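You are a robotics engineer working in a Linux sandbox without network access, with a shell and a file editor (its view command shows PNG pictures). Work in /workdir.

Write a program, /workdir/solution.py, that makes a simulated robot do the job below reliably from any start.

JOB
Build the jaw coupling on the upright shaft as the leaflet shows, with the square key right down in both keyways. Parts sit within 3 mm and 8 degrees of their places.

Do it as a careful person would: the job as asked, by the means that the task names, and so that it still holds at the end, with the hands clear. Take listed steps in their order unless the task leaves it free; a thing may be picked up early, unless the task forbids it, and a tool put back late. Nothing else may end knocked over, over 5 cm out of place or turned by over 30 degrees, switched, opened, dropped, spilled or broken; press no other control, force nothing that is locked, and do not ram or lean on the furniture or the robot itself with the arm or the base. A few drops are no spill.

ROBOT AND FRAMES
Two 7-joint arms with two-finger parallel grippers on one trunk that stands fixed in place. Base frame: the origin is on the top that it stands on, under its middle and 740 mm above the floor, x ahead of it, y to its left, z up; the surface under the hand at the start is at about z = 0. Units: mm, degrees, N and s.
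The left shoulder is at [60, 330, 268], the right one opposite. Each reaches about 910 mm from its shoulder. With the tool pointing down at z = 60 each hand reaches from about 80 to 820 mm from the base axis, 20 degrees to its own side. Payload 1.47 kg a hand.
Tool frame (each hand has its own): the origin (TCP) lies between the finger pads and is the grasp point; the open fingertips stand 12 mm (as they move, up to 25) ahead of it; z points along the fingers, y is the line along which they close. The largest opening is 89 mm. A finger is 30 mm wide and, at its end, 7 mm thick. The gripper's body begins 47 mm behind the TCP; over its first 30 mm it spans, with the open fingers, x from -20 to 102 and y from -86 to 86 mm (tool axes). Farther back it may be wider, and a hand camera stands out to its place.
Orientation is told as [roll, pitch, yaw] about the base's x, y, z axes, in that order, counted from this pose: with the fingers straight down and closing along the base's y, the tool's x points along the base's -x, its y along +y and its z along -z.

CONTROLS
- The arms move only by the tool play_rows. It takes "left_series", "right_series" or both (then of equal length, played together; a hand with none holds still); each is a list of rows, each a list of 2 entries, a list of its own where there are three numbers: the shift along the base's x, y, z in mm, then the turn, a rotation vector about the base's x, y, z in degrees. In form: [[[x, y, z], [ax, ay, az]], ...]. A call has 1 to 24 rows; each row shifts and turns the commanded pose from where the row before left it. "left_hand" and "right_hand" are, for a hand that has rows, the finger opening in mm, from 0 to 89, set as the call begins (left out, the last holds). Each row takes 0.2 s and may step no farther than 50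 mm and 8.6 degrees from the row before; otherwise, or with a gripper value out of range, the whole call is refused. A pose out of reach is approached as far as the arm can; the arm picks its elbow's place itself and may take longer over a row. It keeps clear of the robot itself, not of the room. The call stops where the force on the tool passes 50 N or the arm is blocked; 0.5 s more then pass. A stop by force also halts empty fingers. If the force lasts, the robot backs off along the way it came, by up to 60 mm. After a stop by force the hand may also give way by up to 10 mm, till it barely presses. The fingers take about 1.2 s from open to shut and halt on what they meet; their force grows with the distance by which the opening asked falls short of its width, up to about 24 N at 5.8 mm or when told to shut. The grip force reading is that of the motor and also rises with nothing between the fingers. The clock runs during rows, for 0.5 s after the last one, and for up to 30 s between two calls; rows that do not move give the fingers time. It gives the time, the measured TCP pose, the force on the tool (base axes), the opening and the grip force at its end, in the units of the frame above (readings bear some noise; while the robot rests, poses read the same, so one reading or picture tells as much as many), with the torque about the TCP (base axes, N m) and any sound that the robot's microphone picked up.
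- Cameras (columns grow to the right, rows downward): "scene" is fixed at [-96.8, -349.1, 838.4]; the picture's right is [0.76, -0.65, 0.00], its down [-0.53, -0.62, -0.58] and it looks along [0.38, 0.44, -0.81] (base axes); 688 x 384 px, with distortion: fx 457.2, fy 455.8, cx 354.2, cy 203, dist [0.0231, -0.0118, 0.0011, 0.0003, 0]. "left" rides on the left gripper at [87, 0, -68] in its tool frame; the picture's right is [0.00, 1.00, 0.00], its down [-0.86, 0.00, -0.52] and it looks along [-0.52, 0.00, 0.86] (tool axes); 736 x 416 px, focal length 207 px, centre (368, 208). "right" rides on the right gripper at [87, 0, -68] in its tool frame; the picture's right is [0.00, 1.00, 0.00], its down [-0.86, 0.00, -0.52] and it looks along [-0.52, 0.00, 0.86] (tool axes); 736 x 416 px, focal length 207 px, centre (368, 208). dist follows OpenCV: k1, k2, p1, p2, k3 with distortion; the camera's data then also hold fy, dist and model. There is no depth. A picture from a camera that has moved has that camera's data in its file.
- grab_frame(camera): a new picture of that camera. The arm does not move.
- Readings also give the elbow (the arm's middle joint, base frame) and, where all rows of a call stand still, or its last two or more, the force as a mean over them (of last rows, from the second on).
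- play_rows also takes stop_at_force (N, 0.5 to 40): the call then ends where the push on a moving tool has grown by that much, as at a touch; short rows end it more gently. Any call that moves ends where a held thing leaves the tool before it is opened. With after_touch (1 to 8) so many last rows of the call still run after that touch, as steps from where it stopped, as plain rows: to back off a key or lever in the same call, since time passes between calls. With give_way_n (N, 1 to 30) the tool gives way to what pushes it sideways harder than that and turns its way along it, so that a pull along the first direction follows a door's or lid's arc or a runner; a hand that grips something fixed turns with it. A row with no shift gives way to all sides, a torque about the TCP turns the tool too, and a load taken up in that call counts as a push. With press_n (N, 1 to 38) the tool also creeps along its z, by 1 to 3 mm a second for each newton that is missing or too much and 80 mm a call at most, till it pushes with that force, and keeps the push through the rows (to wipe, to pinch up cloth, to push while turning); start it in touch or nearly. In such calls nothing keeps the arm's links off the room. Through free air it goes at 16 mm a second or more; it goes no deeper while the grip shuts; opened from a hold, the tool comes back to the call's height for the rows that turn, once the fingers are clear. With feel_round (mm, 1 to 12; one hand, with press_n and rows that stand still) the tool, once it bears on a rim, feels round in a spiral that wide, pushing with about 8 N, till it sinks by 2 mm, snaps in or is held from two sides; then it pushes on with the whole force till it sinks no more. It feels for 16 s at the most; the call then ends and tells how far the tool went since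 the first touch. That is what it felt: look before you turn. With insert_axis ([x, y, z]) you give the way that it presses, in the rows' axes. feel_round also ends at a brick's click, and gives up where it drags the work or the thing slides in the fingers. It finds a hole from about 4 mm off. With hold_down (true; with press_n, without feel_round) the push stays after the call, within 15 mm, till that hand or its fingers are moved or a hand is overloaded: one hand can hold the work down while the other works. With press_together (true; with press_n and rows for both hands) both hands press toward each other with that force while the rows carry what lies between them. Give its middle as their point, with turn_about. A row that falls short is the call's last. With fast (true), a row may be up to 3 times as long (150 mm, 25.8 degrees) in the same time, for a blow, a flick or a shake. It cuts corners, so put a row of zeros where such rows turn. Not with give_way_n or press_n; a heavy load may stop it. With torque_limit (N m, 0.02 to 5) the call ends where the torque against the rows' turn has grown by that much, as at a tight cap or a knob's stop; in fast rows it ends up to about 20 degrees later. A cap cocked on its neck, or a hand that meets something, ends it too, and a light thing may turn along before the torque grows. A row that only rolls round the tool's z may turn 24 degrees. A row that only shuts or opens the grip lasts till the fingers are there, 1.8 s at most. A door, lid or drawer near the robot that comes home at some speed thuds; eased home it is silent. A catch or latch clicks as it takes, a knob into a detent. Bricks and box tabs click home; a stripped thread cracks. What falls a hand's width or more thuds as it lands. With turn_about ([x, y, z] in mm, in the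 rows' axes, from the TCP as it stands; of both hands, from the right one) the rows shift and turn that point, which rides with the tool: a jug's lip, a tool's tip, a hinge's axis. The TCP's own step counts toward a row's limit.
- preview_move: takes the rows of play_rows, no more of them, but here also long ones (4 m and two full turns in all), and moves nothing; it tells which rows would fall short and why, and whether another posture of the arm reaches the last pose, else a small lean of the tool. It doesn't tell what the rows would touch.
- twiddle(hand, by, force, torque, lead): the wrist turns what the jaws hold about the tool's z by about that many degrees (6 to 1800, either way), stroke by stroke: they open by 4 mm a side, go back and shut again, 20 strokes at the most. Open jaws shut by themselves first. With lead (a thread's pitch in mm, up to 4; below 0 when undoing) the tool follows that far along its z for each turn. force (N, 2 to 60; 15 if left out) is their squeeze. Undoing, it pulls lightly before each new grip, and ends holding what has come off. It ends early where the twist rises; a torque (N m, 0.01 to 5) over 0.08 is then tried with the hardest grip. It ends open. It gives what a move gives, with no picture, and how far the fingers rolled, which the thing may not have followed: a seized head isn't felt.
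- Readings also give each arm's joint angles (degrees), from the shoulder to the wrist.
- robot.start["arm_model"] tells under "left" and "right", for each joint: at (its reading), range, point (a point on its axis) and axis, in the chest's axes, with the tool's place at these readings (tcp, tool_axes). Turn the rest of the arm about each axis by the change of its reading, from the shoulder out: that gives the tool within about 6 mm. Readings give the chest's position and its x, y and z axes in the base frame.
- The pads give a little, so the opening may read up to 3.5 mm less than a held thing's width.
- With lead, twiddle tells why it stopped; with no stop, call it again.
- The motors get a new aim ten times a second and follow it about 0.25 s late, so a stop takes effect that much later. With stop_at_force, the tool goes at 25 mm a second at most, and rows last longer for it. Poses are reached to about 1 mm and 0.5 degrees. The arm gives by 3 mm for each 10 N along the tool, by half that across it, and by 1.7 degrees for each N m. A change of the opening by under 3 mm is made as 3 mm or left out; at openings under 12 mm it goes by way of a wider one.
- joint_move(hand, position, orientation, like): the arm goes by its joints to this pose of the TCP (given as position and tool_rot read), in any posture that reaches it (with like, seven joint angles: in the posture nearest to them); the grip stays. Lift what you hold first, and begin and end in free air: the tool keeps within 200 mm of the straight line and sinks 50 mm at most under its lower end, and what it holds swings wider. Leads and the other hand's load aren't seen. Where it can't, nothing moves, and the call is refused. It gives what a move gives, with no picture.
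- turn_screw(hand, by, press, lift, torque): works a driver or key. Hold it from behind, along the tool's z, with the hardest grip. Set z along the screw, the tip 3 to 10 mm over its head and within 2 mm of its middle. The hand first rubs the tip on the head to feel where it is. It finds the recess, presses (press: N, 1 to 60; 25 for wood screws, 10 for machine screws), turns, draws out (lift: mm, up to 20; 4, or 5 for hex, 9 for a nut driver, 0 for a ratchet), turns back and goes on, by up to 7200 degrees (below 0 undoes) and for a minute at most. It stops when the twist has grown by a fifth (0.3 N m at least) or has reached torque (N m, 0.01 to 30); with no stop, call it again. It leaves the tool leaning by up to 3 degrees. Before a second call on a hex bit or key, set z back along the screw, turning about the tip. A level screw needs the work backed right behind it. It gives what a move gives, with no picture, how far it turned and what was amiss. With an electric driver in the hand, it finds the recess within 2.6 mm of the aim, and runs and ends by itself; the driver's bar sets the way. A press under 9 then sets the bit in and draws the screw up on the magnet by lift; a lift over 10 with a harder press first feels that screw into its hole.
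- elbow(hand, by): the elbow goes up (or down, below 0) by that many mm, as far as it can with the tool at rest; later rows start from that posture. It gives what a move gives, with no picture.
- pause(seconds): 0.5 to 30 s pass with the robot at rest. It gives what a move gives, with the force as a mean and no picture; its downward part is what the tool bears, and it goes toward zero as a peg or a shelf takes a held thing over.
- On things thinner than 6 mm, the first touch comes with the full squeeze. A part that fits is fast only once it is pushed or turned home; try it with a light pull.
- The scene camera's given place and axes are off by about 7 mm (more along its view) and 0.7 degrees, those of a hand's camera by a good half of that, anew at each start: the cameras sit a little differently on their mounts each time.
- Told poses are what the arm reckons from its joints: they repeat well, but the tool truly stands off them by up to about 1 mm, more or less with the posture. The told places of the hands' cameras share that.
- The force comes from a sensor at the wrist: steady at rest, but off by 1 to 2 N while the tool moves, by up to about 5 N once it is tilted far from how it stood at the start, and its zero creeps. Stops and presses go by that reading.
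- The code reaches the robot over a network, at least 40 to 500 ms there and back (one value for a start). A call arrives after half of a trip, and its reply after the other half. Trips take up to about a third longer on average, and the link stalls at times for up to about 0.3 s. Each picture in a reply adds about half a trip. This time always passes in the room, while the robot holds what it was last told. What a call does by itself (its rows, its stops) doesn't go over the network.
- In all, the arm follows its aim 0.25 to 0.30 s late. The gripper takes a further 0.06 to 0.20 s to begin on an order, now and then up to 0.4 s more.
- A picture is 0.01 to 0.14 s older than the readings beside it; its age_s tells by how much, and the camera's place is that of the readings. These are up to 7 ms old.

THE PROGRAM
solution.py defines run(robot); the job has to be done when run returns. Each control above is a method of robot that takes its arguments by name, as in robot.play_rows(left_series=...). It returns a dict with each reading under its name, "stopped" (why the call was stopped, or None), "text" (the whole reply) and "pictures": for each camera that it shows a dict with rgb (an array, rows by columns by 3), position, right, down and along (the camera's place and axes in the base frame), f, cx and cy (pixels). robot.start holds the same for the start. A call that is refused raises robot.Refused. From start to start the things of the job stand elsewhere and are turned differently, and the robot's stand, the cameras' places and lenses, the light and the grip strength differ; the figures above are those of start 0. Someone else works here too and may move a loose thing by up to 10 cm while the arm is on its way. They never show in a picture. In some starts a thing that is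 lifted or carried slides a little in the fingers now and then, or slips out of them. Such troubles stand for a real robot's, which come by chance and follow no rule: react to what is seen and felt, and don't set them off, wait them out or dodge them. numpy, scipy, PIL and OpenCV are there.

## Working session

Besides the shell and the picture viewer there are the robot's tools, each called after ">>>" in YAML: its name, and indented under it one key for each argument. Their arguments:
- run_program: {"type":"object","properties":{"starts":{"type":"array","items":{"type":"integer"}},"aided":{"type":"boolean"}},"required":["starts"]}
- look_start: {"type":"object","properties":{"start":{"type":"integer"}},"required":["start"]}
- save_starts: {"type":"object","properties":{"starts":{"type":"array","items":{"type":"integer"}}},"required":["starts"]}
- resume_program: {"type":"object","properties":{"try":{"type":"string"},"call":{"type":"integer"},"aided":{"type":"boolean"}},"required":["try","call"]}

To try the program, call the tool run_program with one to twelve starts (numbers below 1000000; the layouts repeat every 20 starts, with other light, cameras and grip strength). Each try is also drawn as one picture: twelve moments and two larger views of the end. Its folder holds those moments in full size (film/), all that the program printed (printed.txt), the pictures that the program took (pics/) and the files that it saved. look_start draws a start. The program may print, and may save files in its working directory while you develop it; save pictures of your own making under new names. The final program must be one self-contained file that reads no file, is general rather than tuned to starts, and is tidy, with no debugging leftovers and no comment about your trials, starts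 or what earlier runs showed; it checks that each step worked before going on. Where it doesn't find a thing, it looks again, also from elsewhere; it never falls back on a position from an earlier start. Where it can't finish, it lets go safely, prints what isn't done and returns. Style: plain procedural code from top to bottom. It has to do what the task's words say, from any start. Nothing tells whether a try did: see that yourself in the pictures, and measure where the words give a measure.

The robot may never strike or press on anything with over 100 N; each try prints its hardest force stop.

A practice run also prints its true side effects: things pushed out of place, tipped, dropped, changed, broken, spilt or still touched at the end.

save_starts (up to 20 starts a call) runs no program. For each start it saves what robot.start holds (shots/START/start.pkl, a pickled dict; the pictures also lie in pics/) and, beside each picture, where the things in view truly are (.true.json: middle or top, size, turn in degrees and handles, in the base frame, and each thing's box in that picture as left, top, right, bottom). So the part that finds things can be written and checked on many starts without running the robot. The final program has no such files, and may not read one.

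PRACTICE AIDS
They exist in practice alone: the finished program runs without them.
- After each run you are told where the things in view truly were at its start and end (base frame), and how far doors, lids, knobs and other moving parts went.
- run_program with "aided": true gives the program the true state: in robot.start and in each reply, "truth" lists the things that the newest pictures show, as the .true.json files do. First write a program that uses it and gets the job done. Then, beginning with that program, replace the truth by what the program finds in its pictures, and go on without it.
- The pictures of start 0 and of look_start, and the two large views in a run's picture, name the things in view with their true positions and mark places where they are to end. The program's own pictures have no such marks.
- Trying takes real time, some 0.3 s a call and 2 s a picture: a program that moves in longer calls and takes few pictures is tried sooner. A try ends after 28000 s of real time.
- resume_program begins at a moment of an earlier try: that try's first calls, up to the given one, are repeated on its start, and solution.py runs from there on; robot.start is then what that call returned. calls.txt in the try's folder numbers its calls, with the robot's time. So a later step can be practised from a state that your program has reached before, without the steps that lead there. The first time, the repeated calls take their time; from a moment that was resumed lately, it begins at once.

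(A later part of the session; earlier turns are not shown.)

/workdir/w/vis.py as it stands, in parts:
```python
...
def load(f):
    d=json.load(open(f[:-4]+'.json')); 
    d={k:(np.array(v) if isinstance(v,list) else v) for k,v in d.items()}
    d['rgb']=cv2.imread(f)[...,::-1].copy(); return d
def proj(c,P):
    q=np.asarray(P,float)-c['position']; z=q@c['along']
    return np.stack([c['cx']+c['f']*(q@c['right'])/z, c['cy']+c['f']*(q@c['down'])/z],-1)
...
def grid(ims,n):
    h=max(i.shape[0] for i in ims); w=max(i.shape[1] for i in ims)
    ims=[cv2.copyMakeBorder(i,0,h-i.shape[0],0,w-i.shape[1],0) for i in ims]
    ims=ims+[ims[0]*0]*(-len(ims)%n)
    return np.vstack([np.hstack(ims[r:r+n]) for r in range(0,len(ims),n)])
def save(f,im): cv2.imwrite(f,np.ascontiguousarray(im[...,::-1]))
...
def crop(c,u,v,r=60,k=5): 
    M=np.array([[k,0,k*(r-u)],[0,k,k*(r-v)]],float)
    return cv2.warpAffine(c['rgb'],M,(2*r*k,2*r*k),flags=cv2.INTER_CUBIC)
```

View /workdir/start0/pics/000_scene.png

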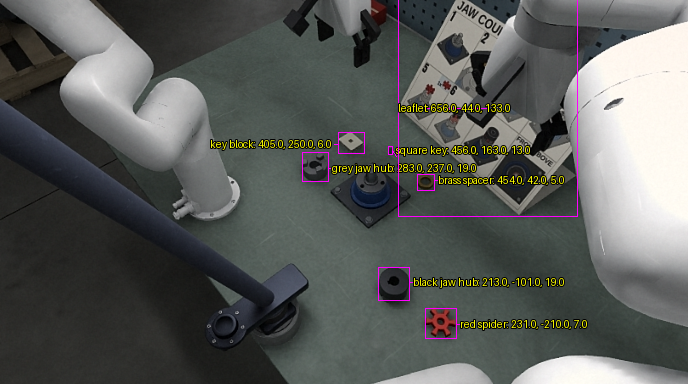

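View /workdir/w/leaf.png

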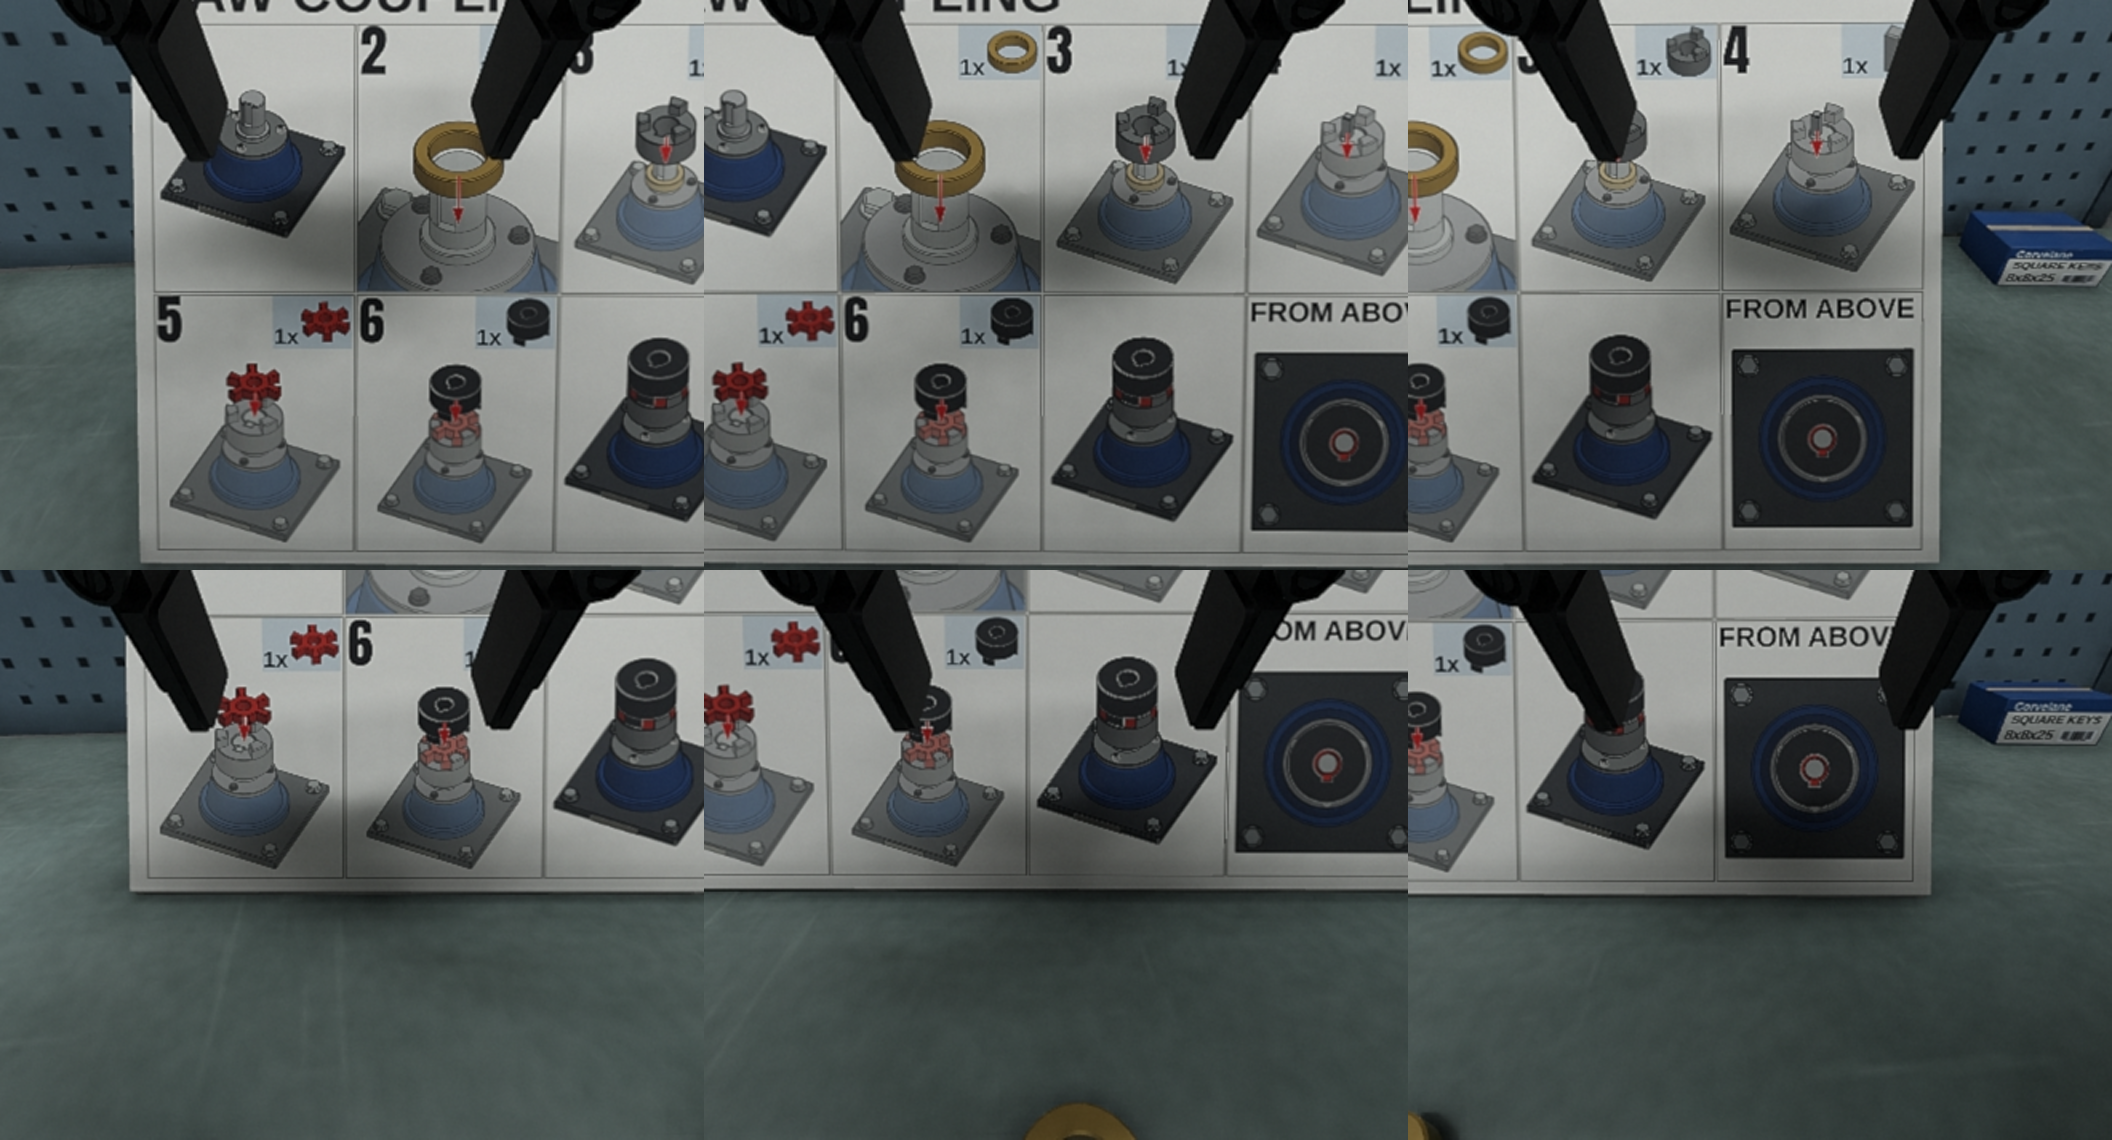

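```bash
cd /workdir && cat > w/s1.py <<'E'
import sys; sys.path.insert(0,'w')
from vis import *
import pickle
n=sys.argv[1]
D=pickle.load(open(f'runs/008_start{n}/sv.pkl','rb'))
save('w/a.png',grid([c['rgb'] for c in D['start']+D['survey']],2))
for k,v in D['truth'].items(): print(k,v)
E
python3 w/s1.py 41
```

```text
brass spacer {'name': 'brass spacer', 'centre': [180.0, -374.0, 5.0], 'size': [38.0, 38.0, 10.0], 'yaw': -7.0, 'tilt': 0, 'foot_top_z': [0.0, 10.0]}
grey jaw hub {'name': 'grey jaw hub', 'centre': [135.0, -192.0, 19.0], 'size': [58.0, 58.0, 38.0], 'yaw': -79.0, 'tilt': 0, 'foot_top_z': [0.0, 38.0]}
square key {'name': 'square key', 'centre': [235.0, -135.0, 13.0], 'size': [8.0, 8.0, 25.0], 'yaw': 77.0, 'tilt': 0, 'foot_top_z': [0.0, 25.0]}
red spider {'name': 'red spider', 'centre': [301.0, -395.0, 7.0], 'size': [56.0, 54.0, 13.0], 'yaw': 140.0, 'tilt': 0, 'foot_top_z': [0.0, 13.0]}
black jaw hub {'name': 'black jaw hub', 'centre': [384.0, -582.0, 19.0], 'size': [58.0, 58.0, 38.0], 'yaw': 82.0, 'tilt': 0, 'foot_top_z': [0.0, 38.0]}
key block {'name': 'key block', 'centre': [355.0, -100.0, 6.0], 'size': [50.0, 40.0, 11.0], 'yaw': -90.0, 'tilt': 0, 'foot_top_z': [0.0, 11.0]}
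leaflet {'name': 'leaflet', 'centre': [624.0, -336.0, 133.0], 'size': [420.0, 193.0, 265.0], 'yaw': -91.0, 'tilt': 0, 'foot_top_z': [0.0, 265.0]}
spiders carton {'name': 'spiders carton', 'centre': [730.0, 270.0, 25.0], 'size': [110.0, 80.0, 50.0], 'yaw': -86.0, 'tilt': 0, 'foot_top_z': [0.0, 50.0]}
```

View /workdir/w/a.png

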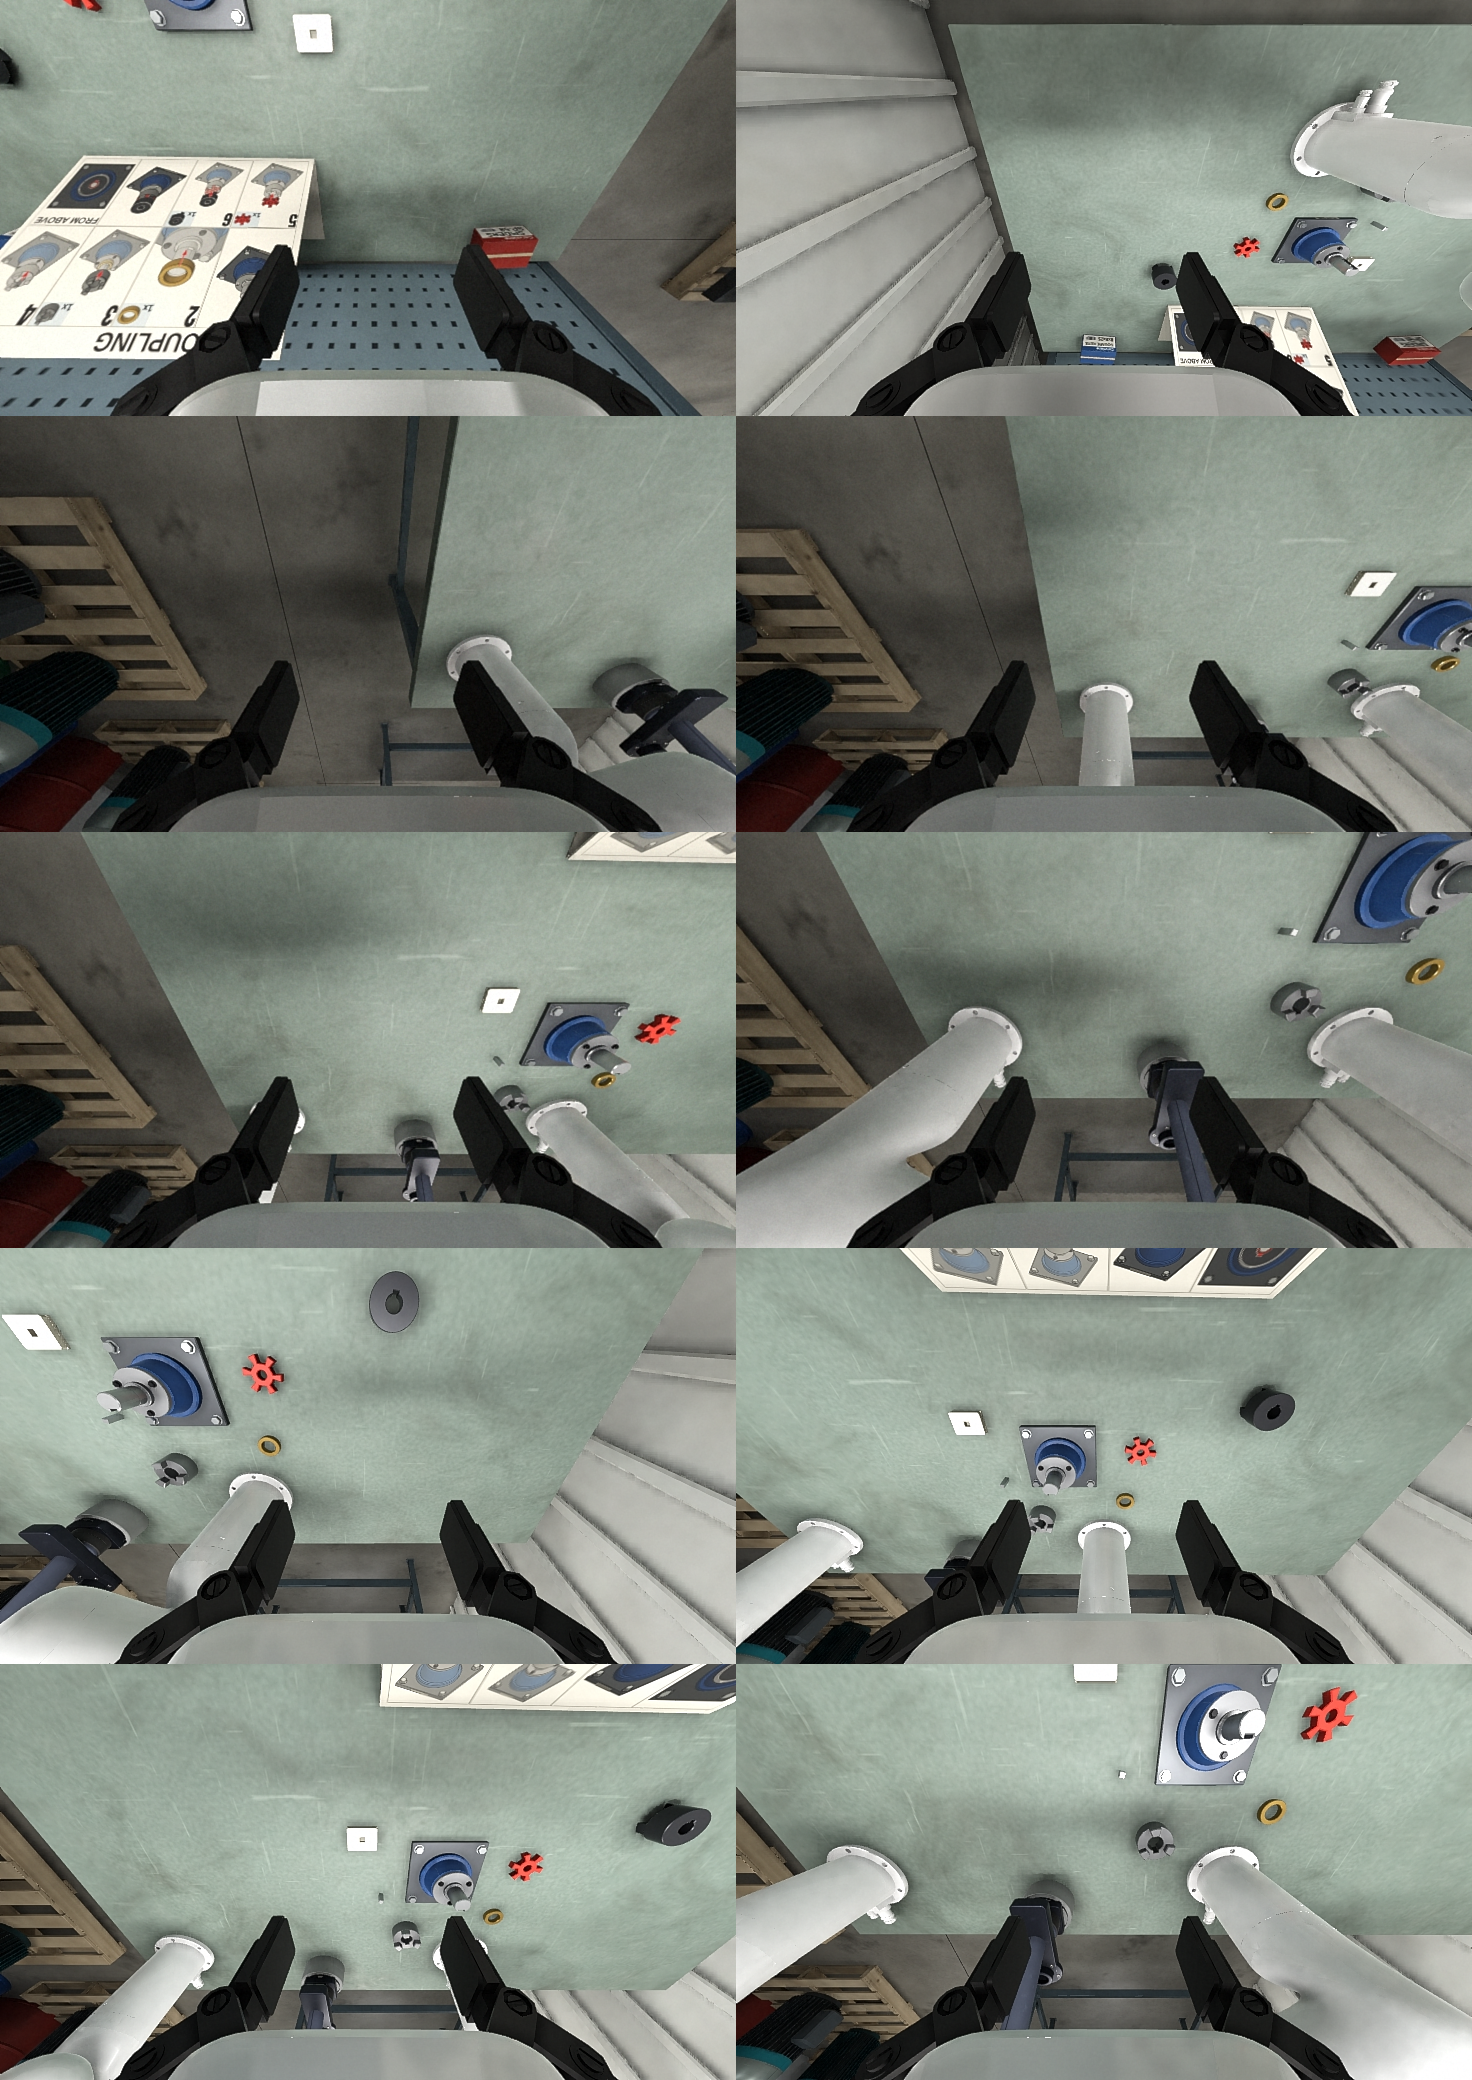

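```bash
cd /workdir && cat > w/s2.py <<'E'
import sys; sys.path.insert(0,'w')
from vis import *
import pickle,glob
ims=[]
for f in sorted(glob.glob('runs/008_*/sv.pkl')):
    D=pickle.load(open(f,'rb'))
    key=D['truth'].get('square key')
    row=[]
    for c in D['start']+D['survey']:
        uv=proj(c,np.array(key['centre']))
        ok=(np.array(key['centre'])-c['position'])@c['along']>0 and 0<uv[0]<736 and 0<uv[1]<416
        row.append(crop(c,int(uv[0]),int(uv[1]),20,4) if ok else np.zeros((160,160,3),np.uint8))
    ims+=row
    print(f,key['centre'])
save('w/a.png',grid(ims,10))
E
python3 w/s2.py
```

```text
runs/008_start41/sv.pkl [235.0, -135.0, 13.0]
runs/008_start43/sv.pkl [393.0, 183.0, 13.0]
runs/008_start45/sv.pkl [476.0, -46.0, 13.0]
runs/008_start47/sv.pkl [153.0, -85.0, 13.0]
runs/008_start48/sv.pkl [500.0, 160.0, 13.0]
runs/008_start51/sv.pkl [435.0, 130.0, 13.0]
runs/008_start54/sv.pkl [441.0, -4.0, 13.0]
runs/008_start55/sv.pkl [450.0, -141.0, 13.0]
runs/008_start56/sv.pkl [306.0, 176.0, 13.0]
runs/008_start57/sv.pkl [254.0, 12.0, 4.0]
```

View /workdir/w/a.png

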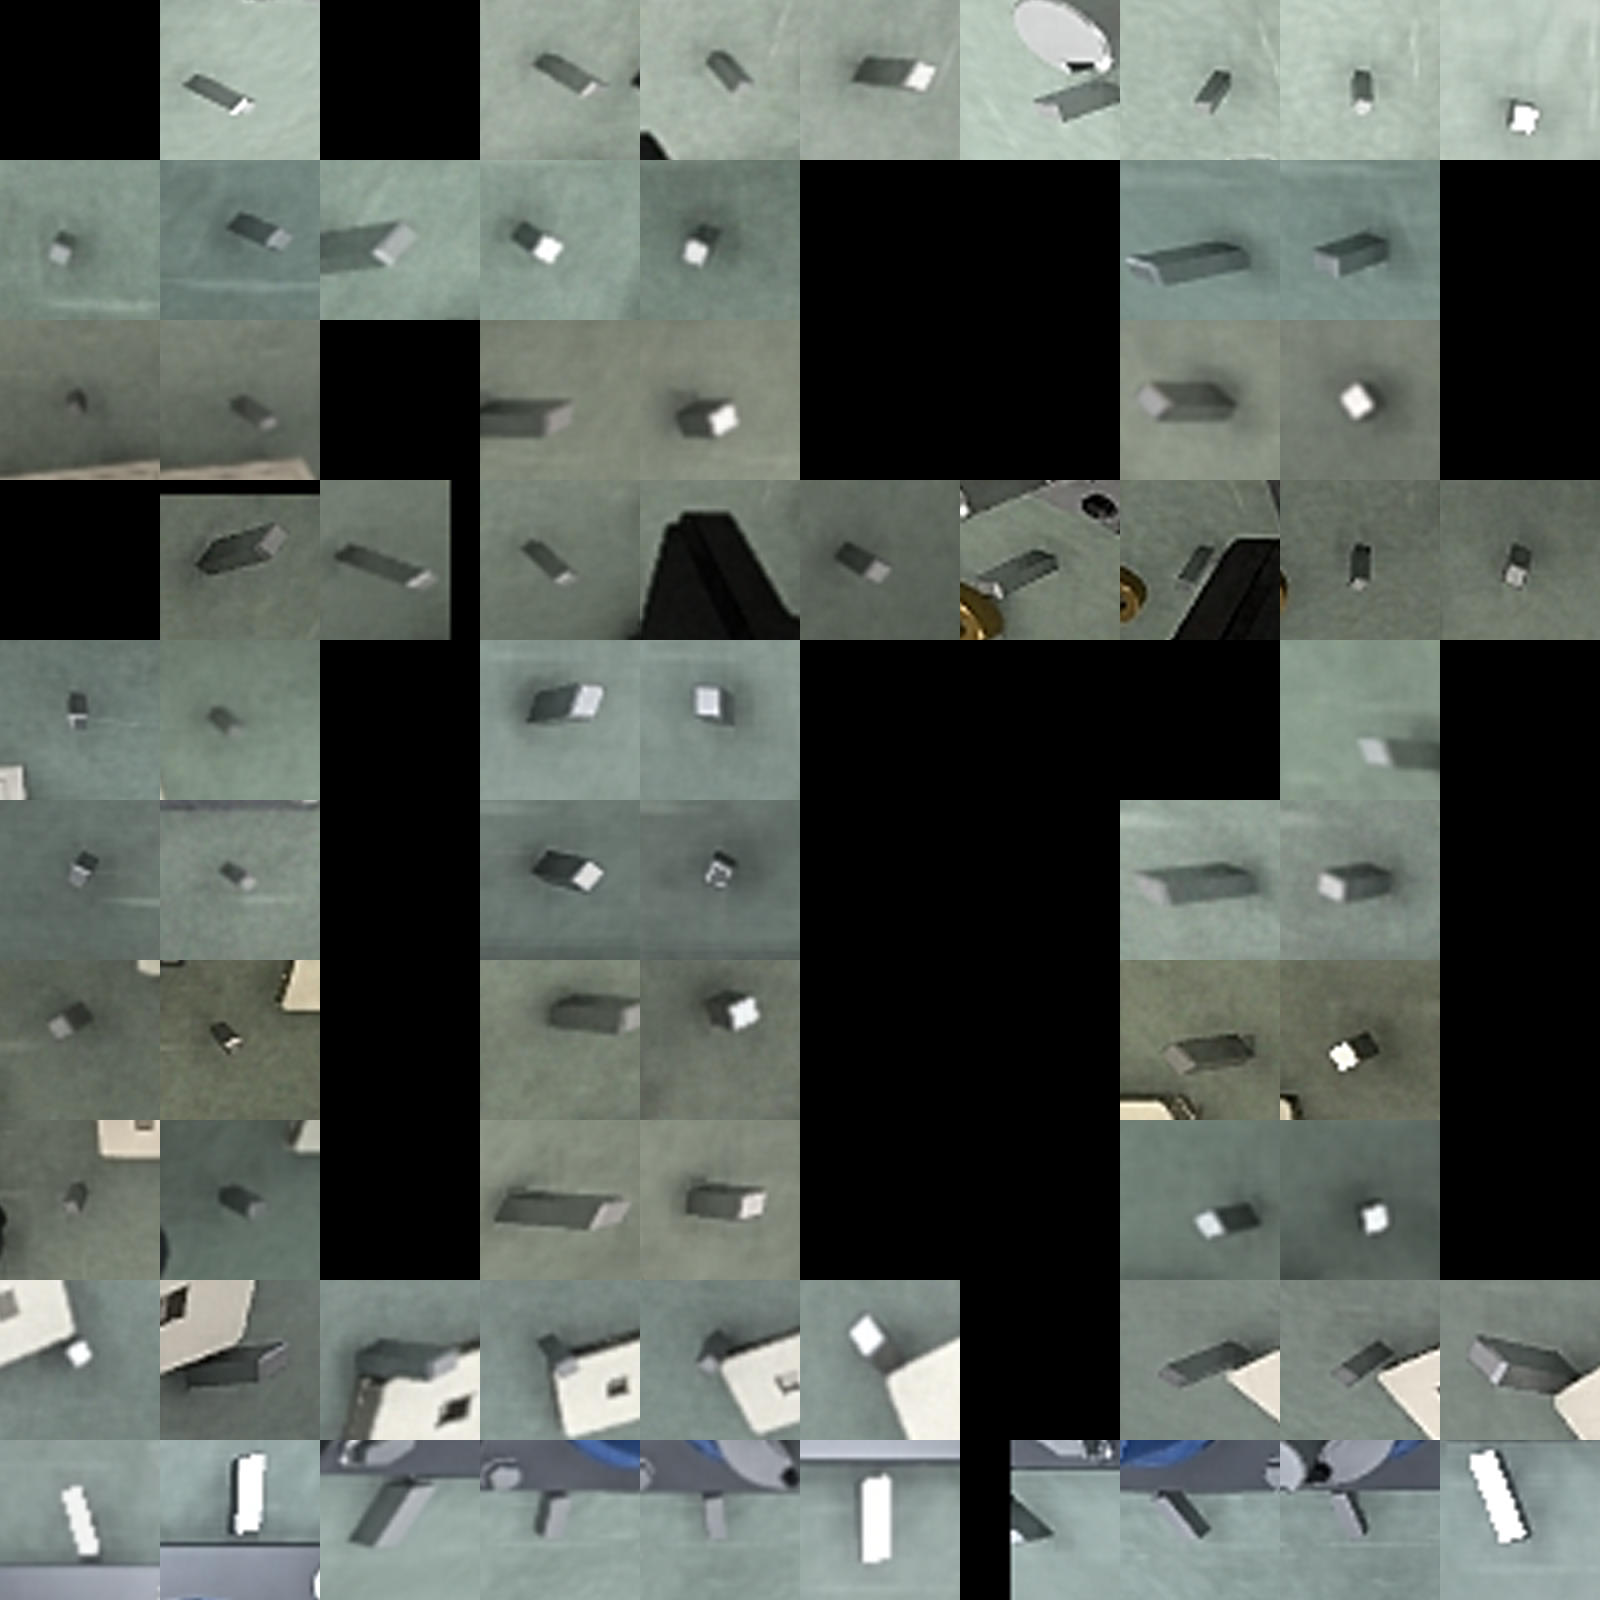

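```bash
cd /workdir && cat > w/s3.py <<'E'
import sys; sys.path.insert(0,'w')
from vis import *
import pickle,glob
def off_table(c):
    rgb=c['rgb']
    log=np.log(cv2.GaussianBlur(rgb.astype(np.float32),(0,0),0.7)+5)
    tint=cv2.GaussianBlur(log[...,[0,2]]-log[...,[1]],(0,0),0.8); lum=log.mean(2)
    X,Y=np.meshgrid(np.arange(0,520,8.),np.arange(-560,320,8.))
    P=np.stack([X,Y,0*X],-1).reshape(-1,3); P=P[(P-c['position'])@c['along']>10]
    uv=np.round(proj(c,P)).astype(int); uv=uv[(uv>=0).all(1)&(uv<[736,330]).all(1)]
    t=tint[uv[:,1],uv[:,0]]; l=lum[uv[:,1],uv[:,0]]
    t0=np.median(t,0)
    for r in (.12,.08,.06,.06): k=np.linalg.norm(t-t0,axis=1)<r; t0=t[k].mean(0)
    l0=np.median(l[k])
    w=((np.linalg.norm(tint-t0,axis=2)<0.07)&(abs(lum-l0)<0.7)).astype(np.float32)
    f=np.dstack([tint,lum])
    for it in range(2):
        s=cv2.blur(cv2.blur(np.dstack([f*w[...,None],w]),(31,31)),(31,31))
        loc=(s[...,:3]+0.02*np.r_[t0,l0])/(s[...,3:]+0.02)
        d=np.linalg.norm((f-loc)/[.065,.065,.27],axis=2)
        w=w*(d<0.8)
    return d,t0,l0
if __name__=='__main__':
  ims=[]
  for n in sys.argv[1:]:
    D=pickle.load(open(f'runs/008_start{n}/sv.pkl','rb'))
    for i in (3,4,8):
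        c=(D['start']+D['survey'])[i]
        d,t0,l0=off_table(c); print(n,i,t0.round(3),round(l0,2))
        ims+=[c['rgb'],np.dstack([np.clip(d*128,0,255)]*2+[np.where(d>1,0,d*128)]).astype(np.uint8)]
  save('w/a.png',cv2.resize(grid(ims,4),None,fx=.7,fy=.7,interpolation=cv2.INTER_AREA))
E
python3 w/s3.py 45 47 51 55; python3 - <<'E'
import pickle
D=pickle.load(open('/workdir/runs/008_start41/sv.pkl','rb'))
print({k:v for k,v in D['cal'][1].items() if k!='rgb'})
E
```

```text
45 3 [-0.054 -0.108] 4.87
45 4 [-0.056 -0.109] 4.86
45 8 [-0.06  -0.101] 4.88
47 3 [-0.081 -0.104] 4.75
47 4 [-0.085 -0.107] 4.67
47 8 [-0.077 -0.117] 4.61
51 3 [-0.111 -0.056] 4.81
51 4 [-0.111 -0.057] 4.86
51 8 [-0.091 -0.072] 4.87
55 3 [-0.056 -0.1  ] 4.96
55 4 [-0.058 -0.102] 4.87
55 8 [-0.121 -0.072] 4.75
{'position': array([ 248. , -245.1,  207.5]), 'right': array([0.1509, 0.9886, 0.0017]), 'down': array([ 0.8468, -0.1303,  0.5158]), 'along': array([ 0.5101, -0.0764, -0.8567]), 'f': 206.9, 'cx': 368.0, 'cy': 208.0, 'age_s': 0.042, 'tool': (array([ 334.3, -258.1,  139.8]), array([[-0.98849238,  0.1512636 , -0.00146124],
       [ 0.15126059,  0.98849192,  0.00198925],
       [ 0.00174533,  0.00174533, -0.99999695]])), 'width': 88.8, 'hand': 'left', 'joints': array([  65.4,   40.3,   -0.6,   74. ,    0.4,   65.8, -124. ])}
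```

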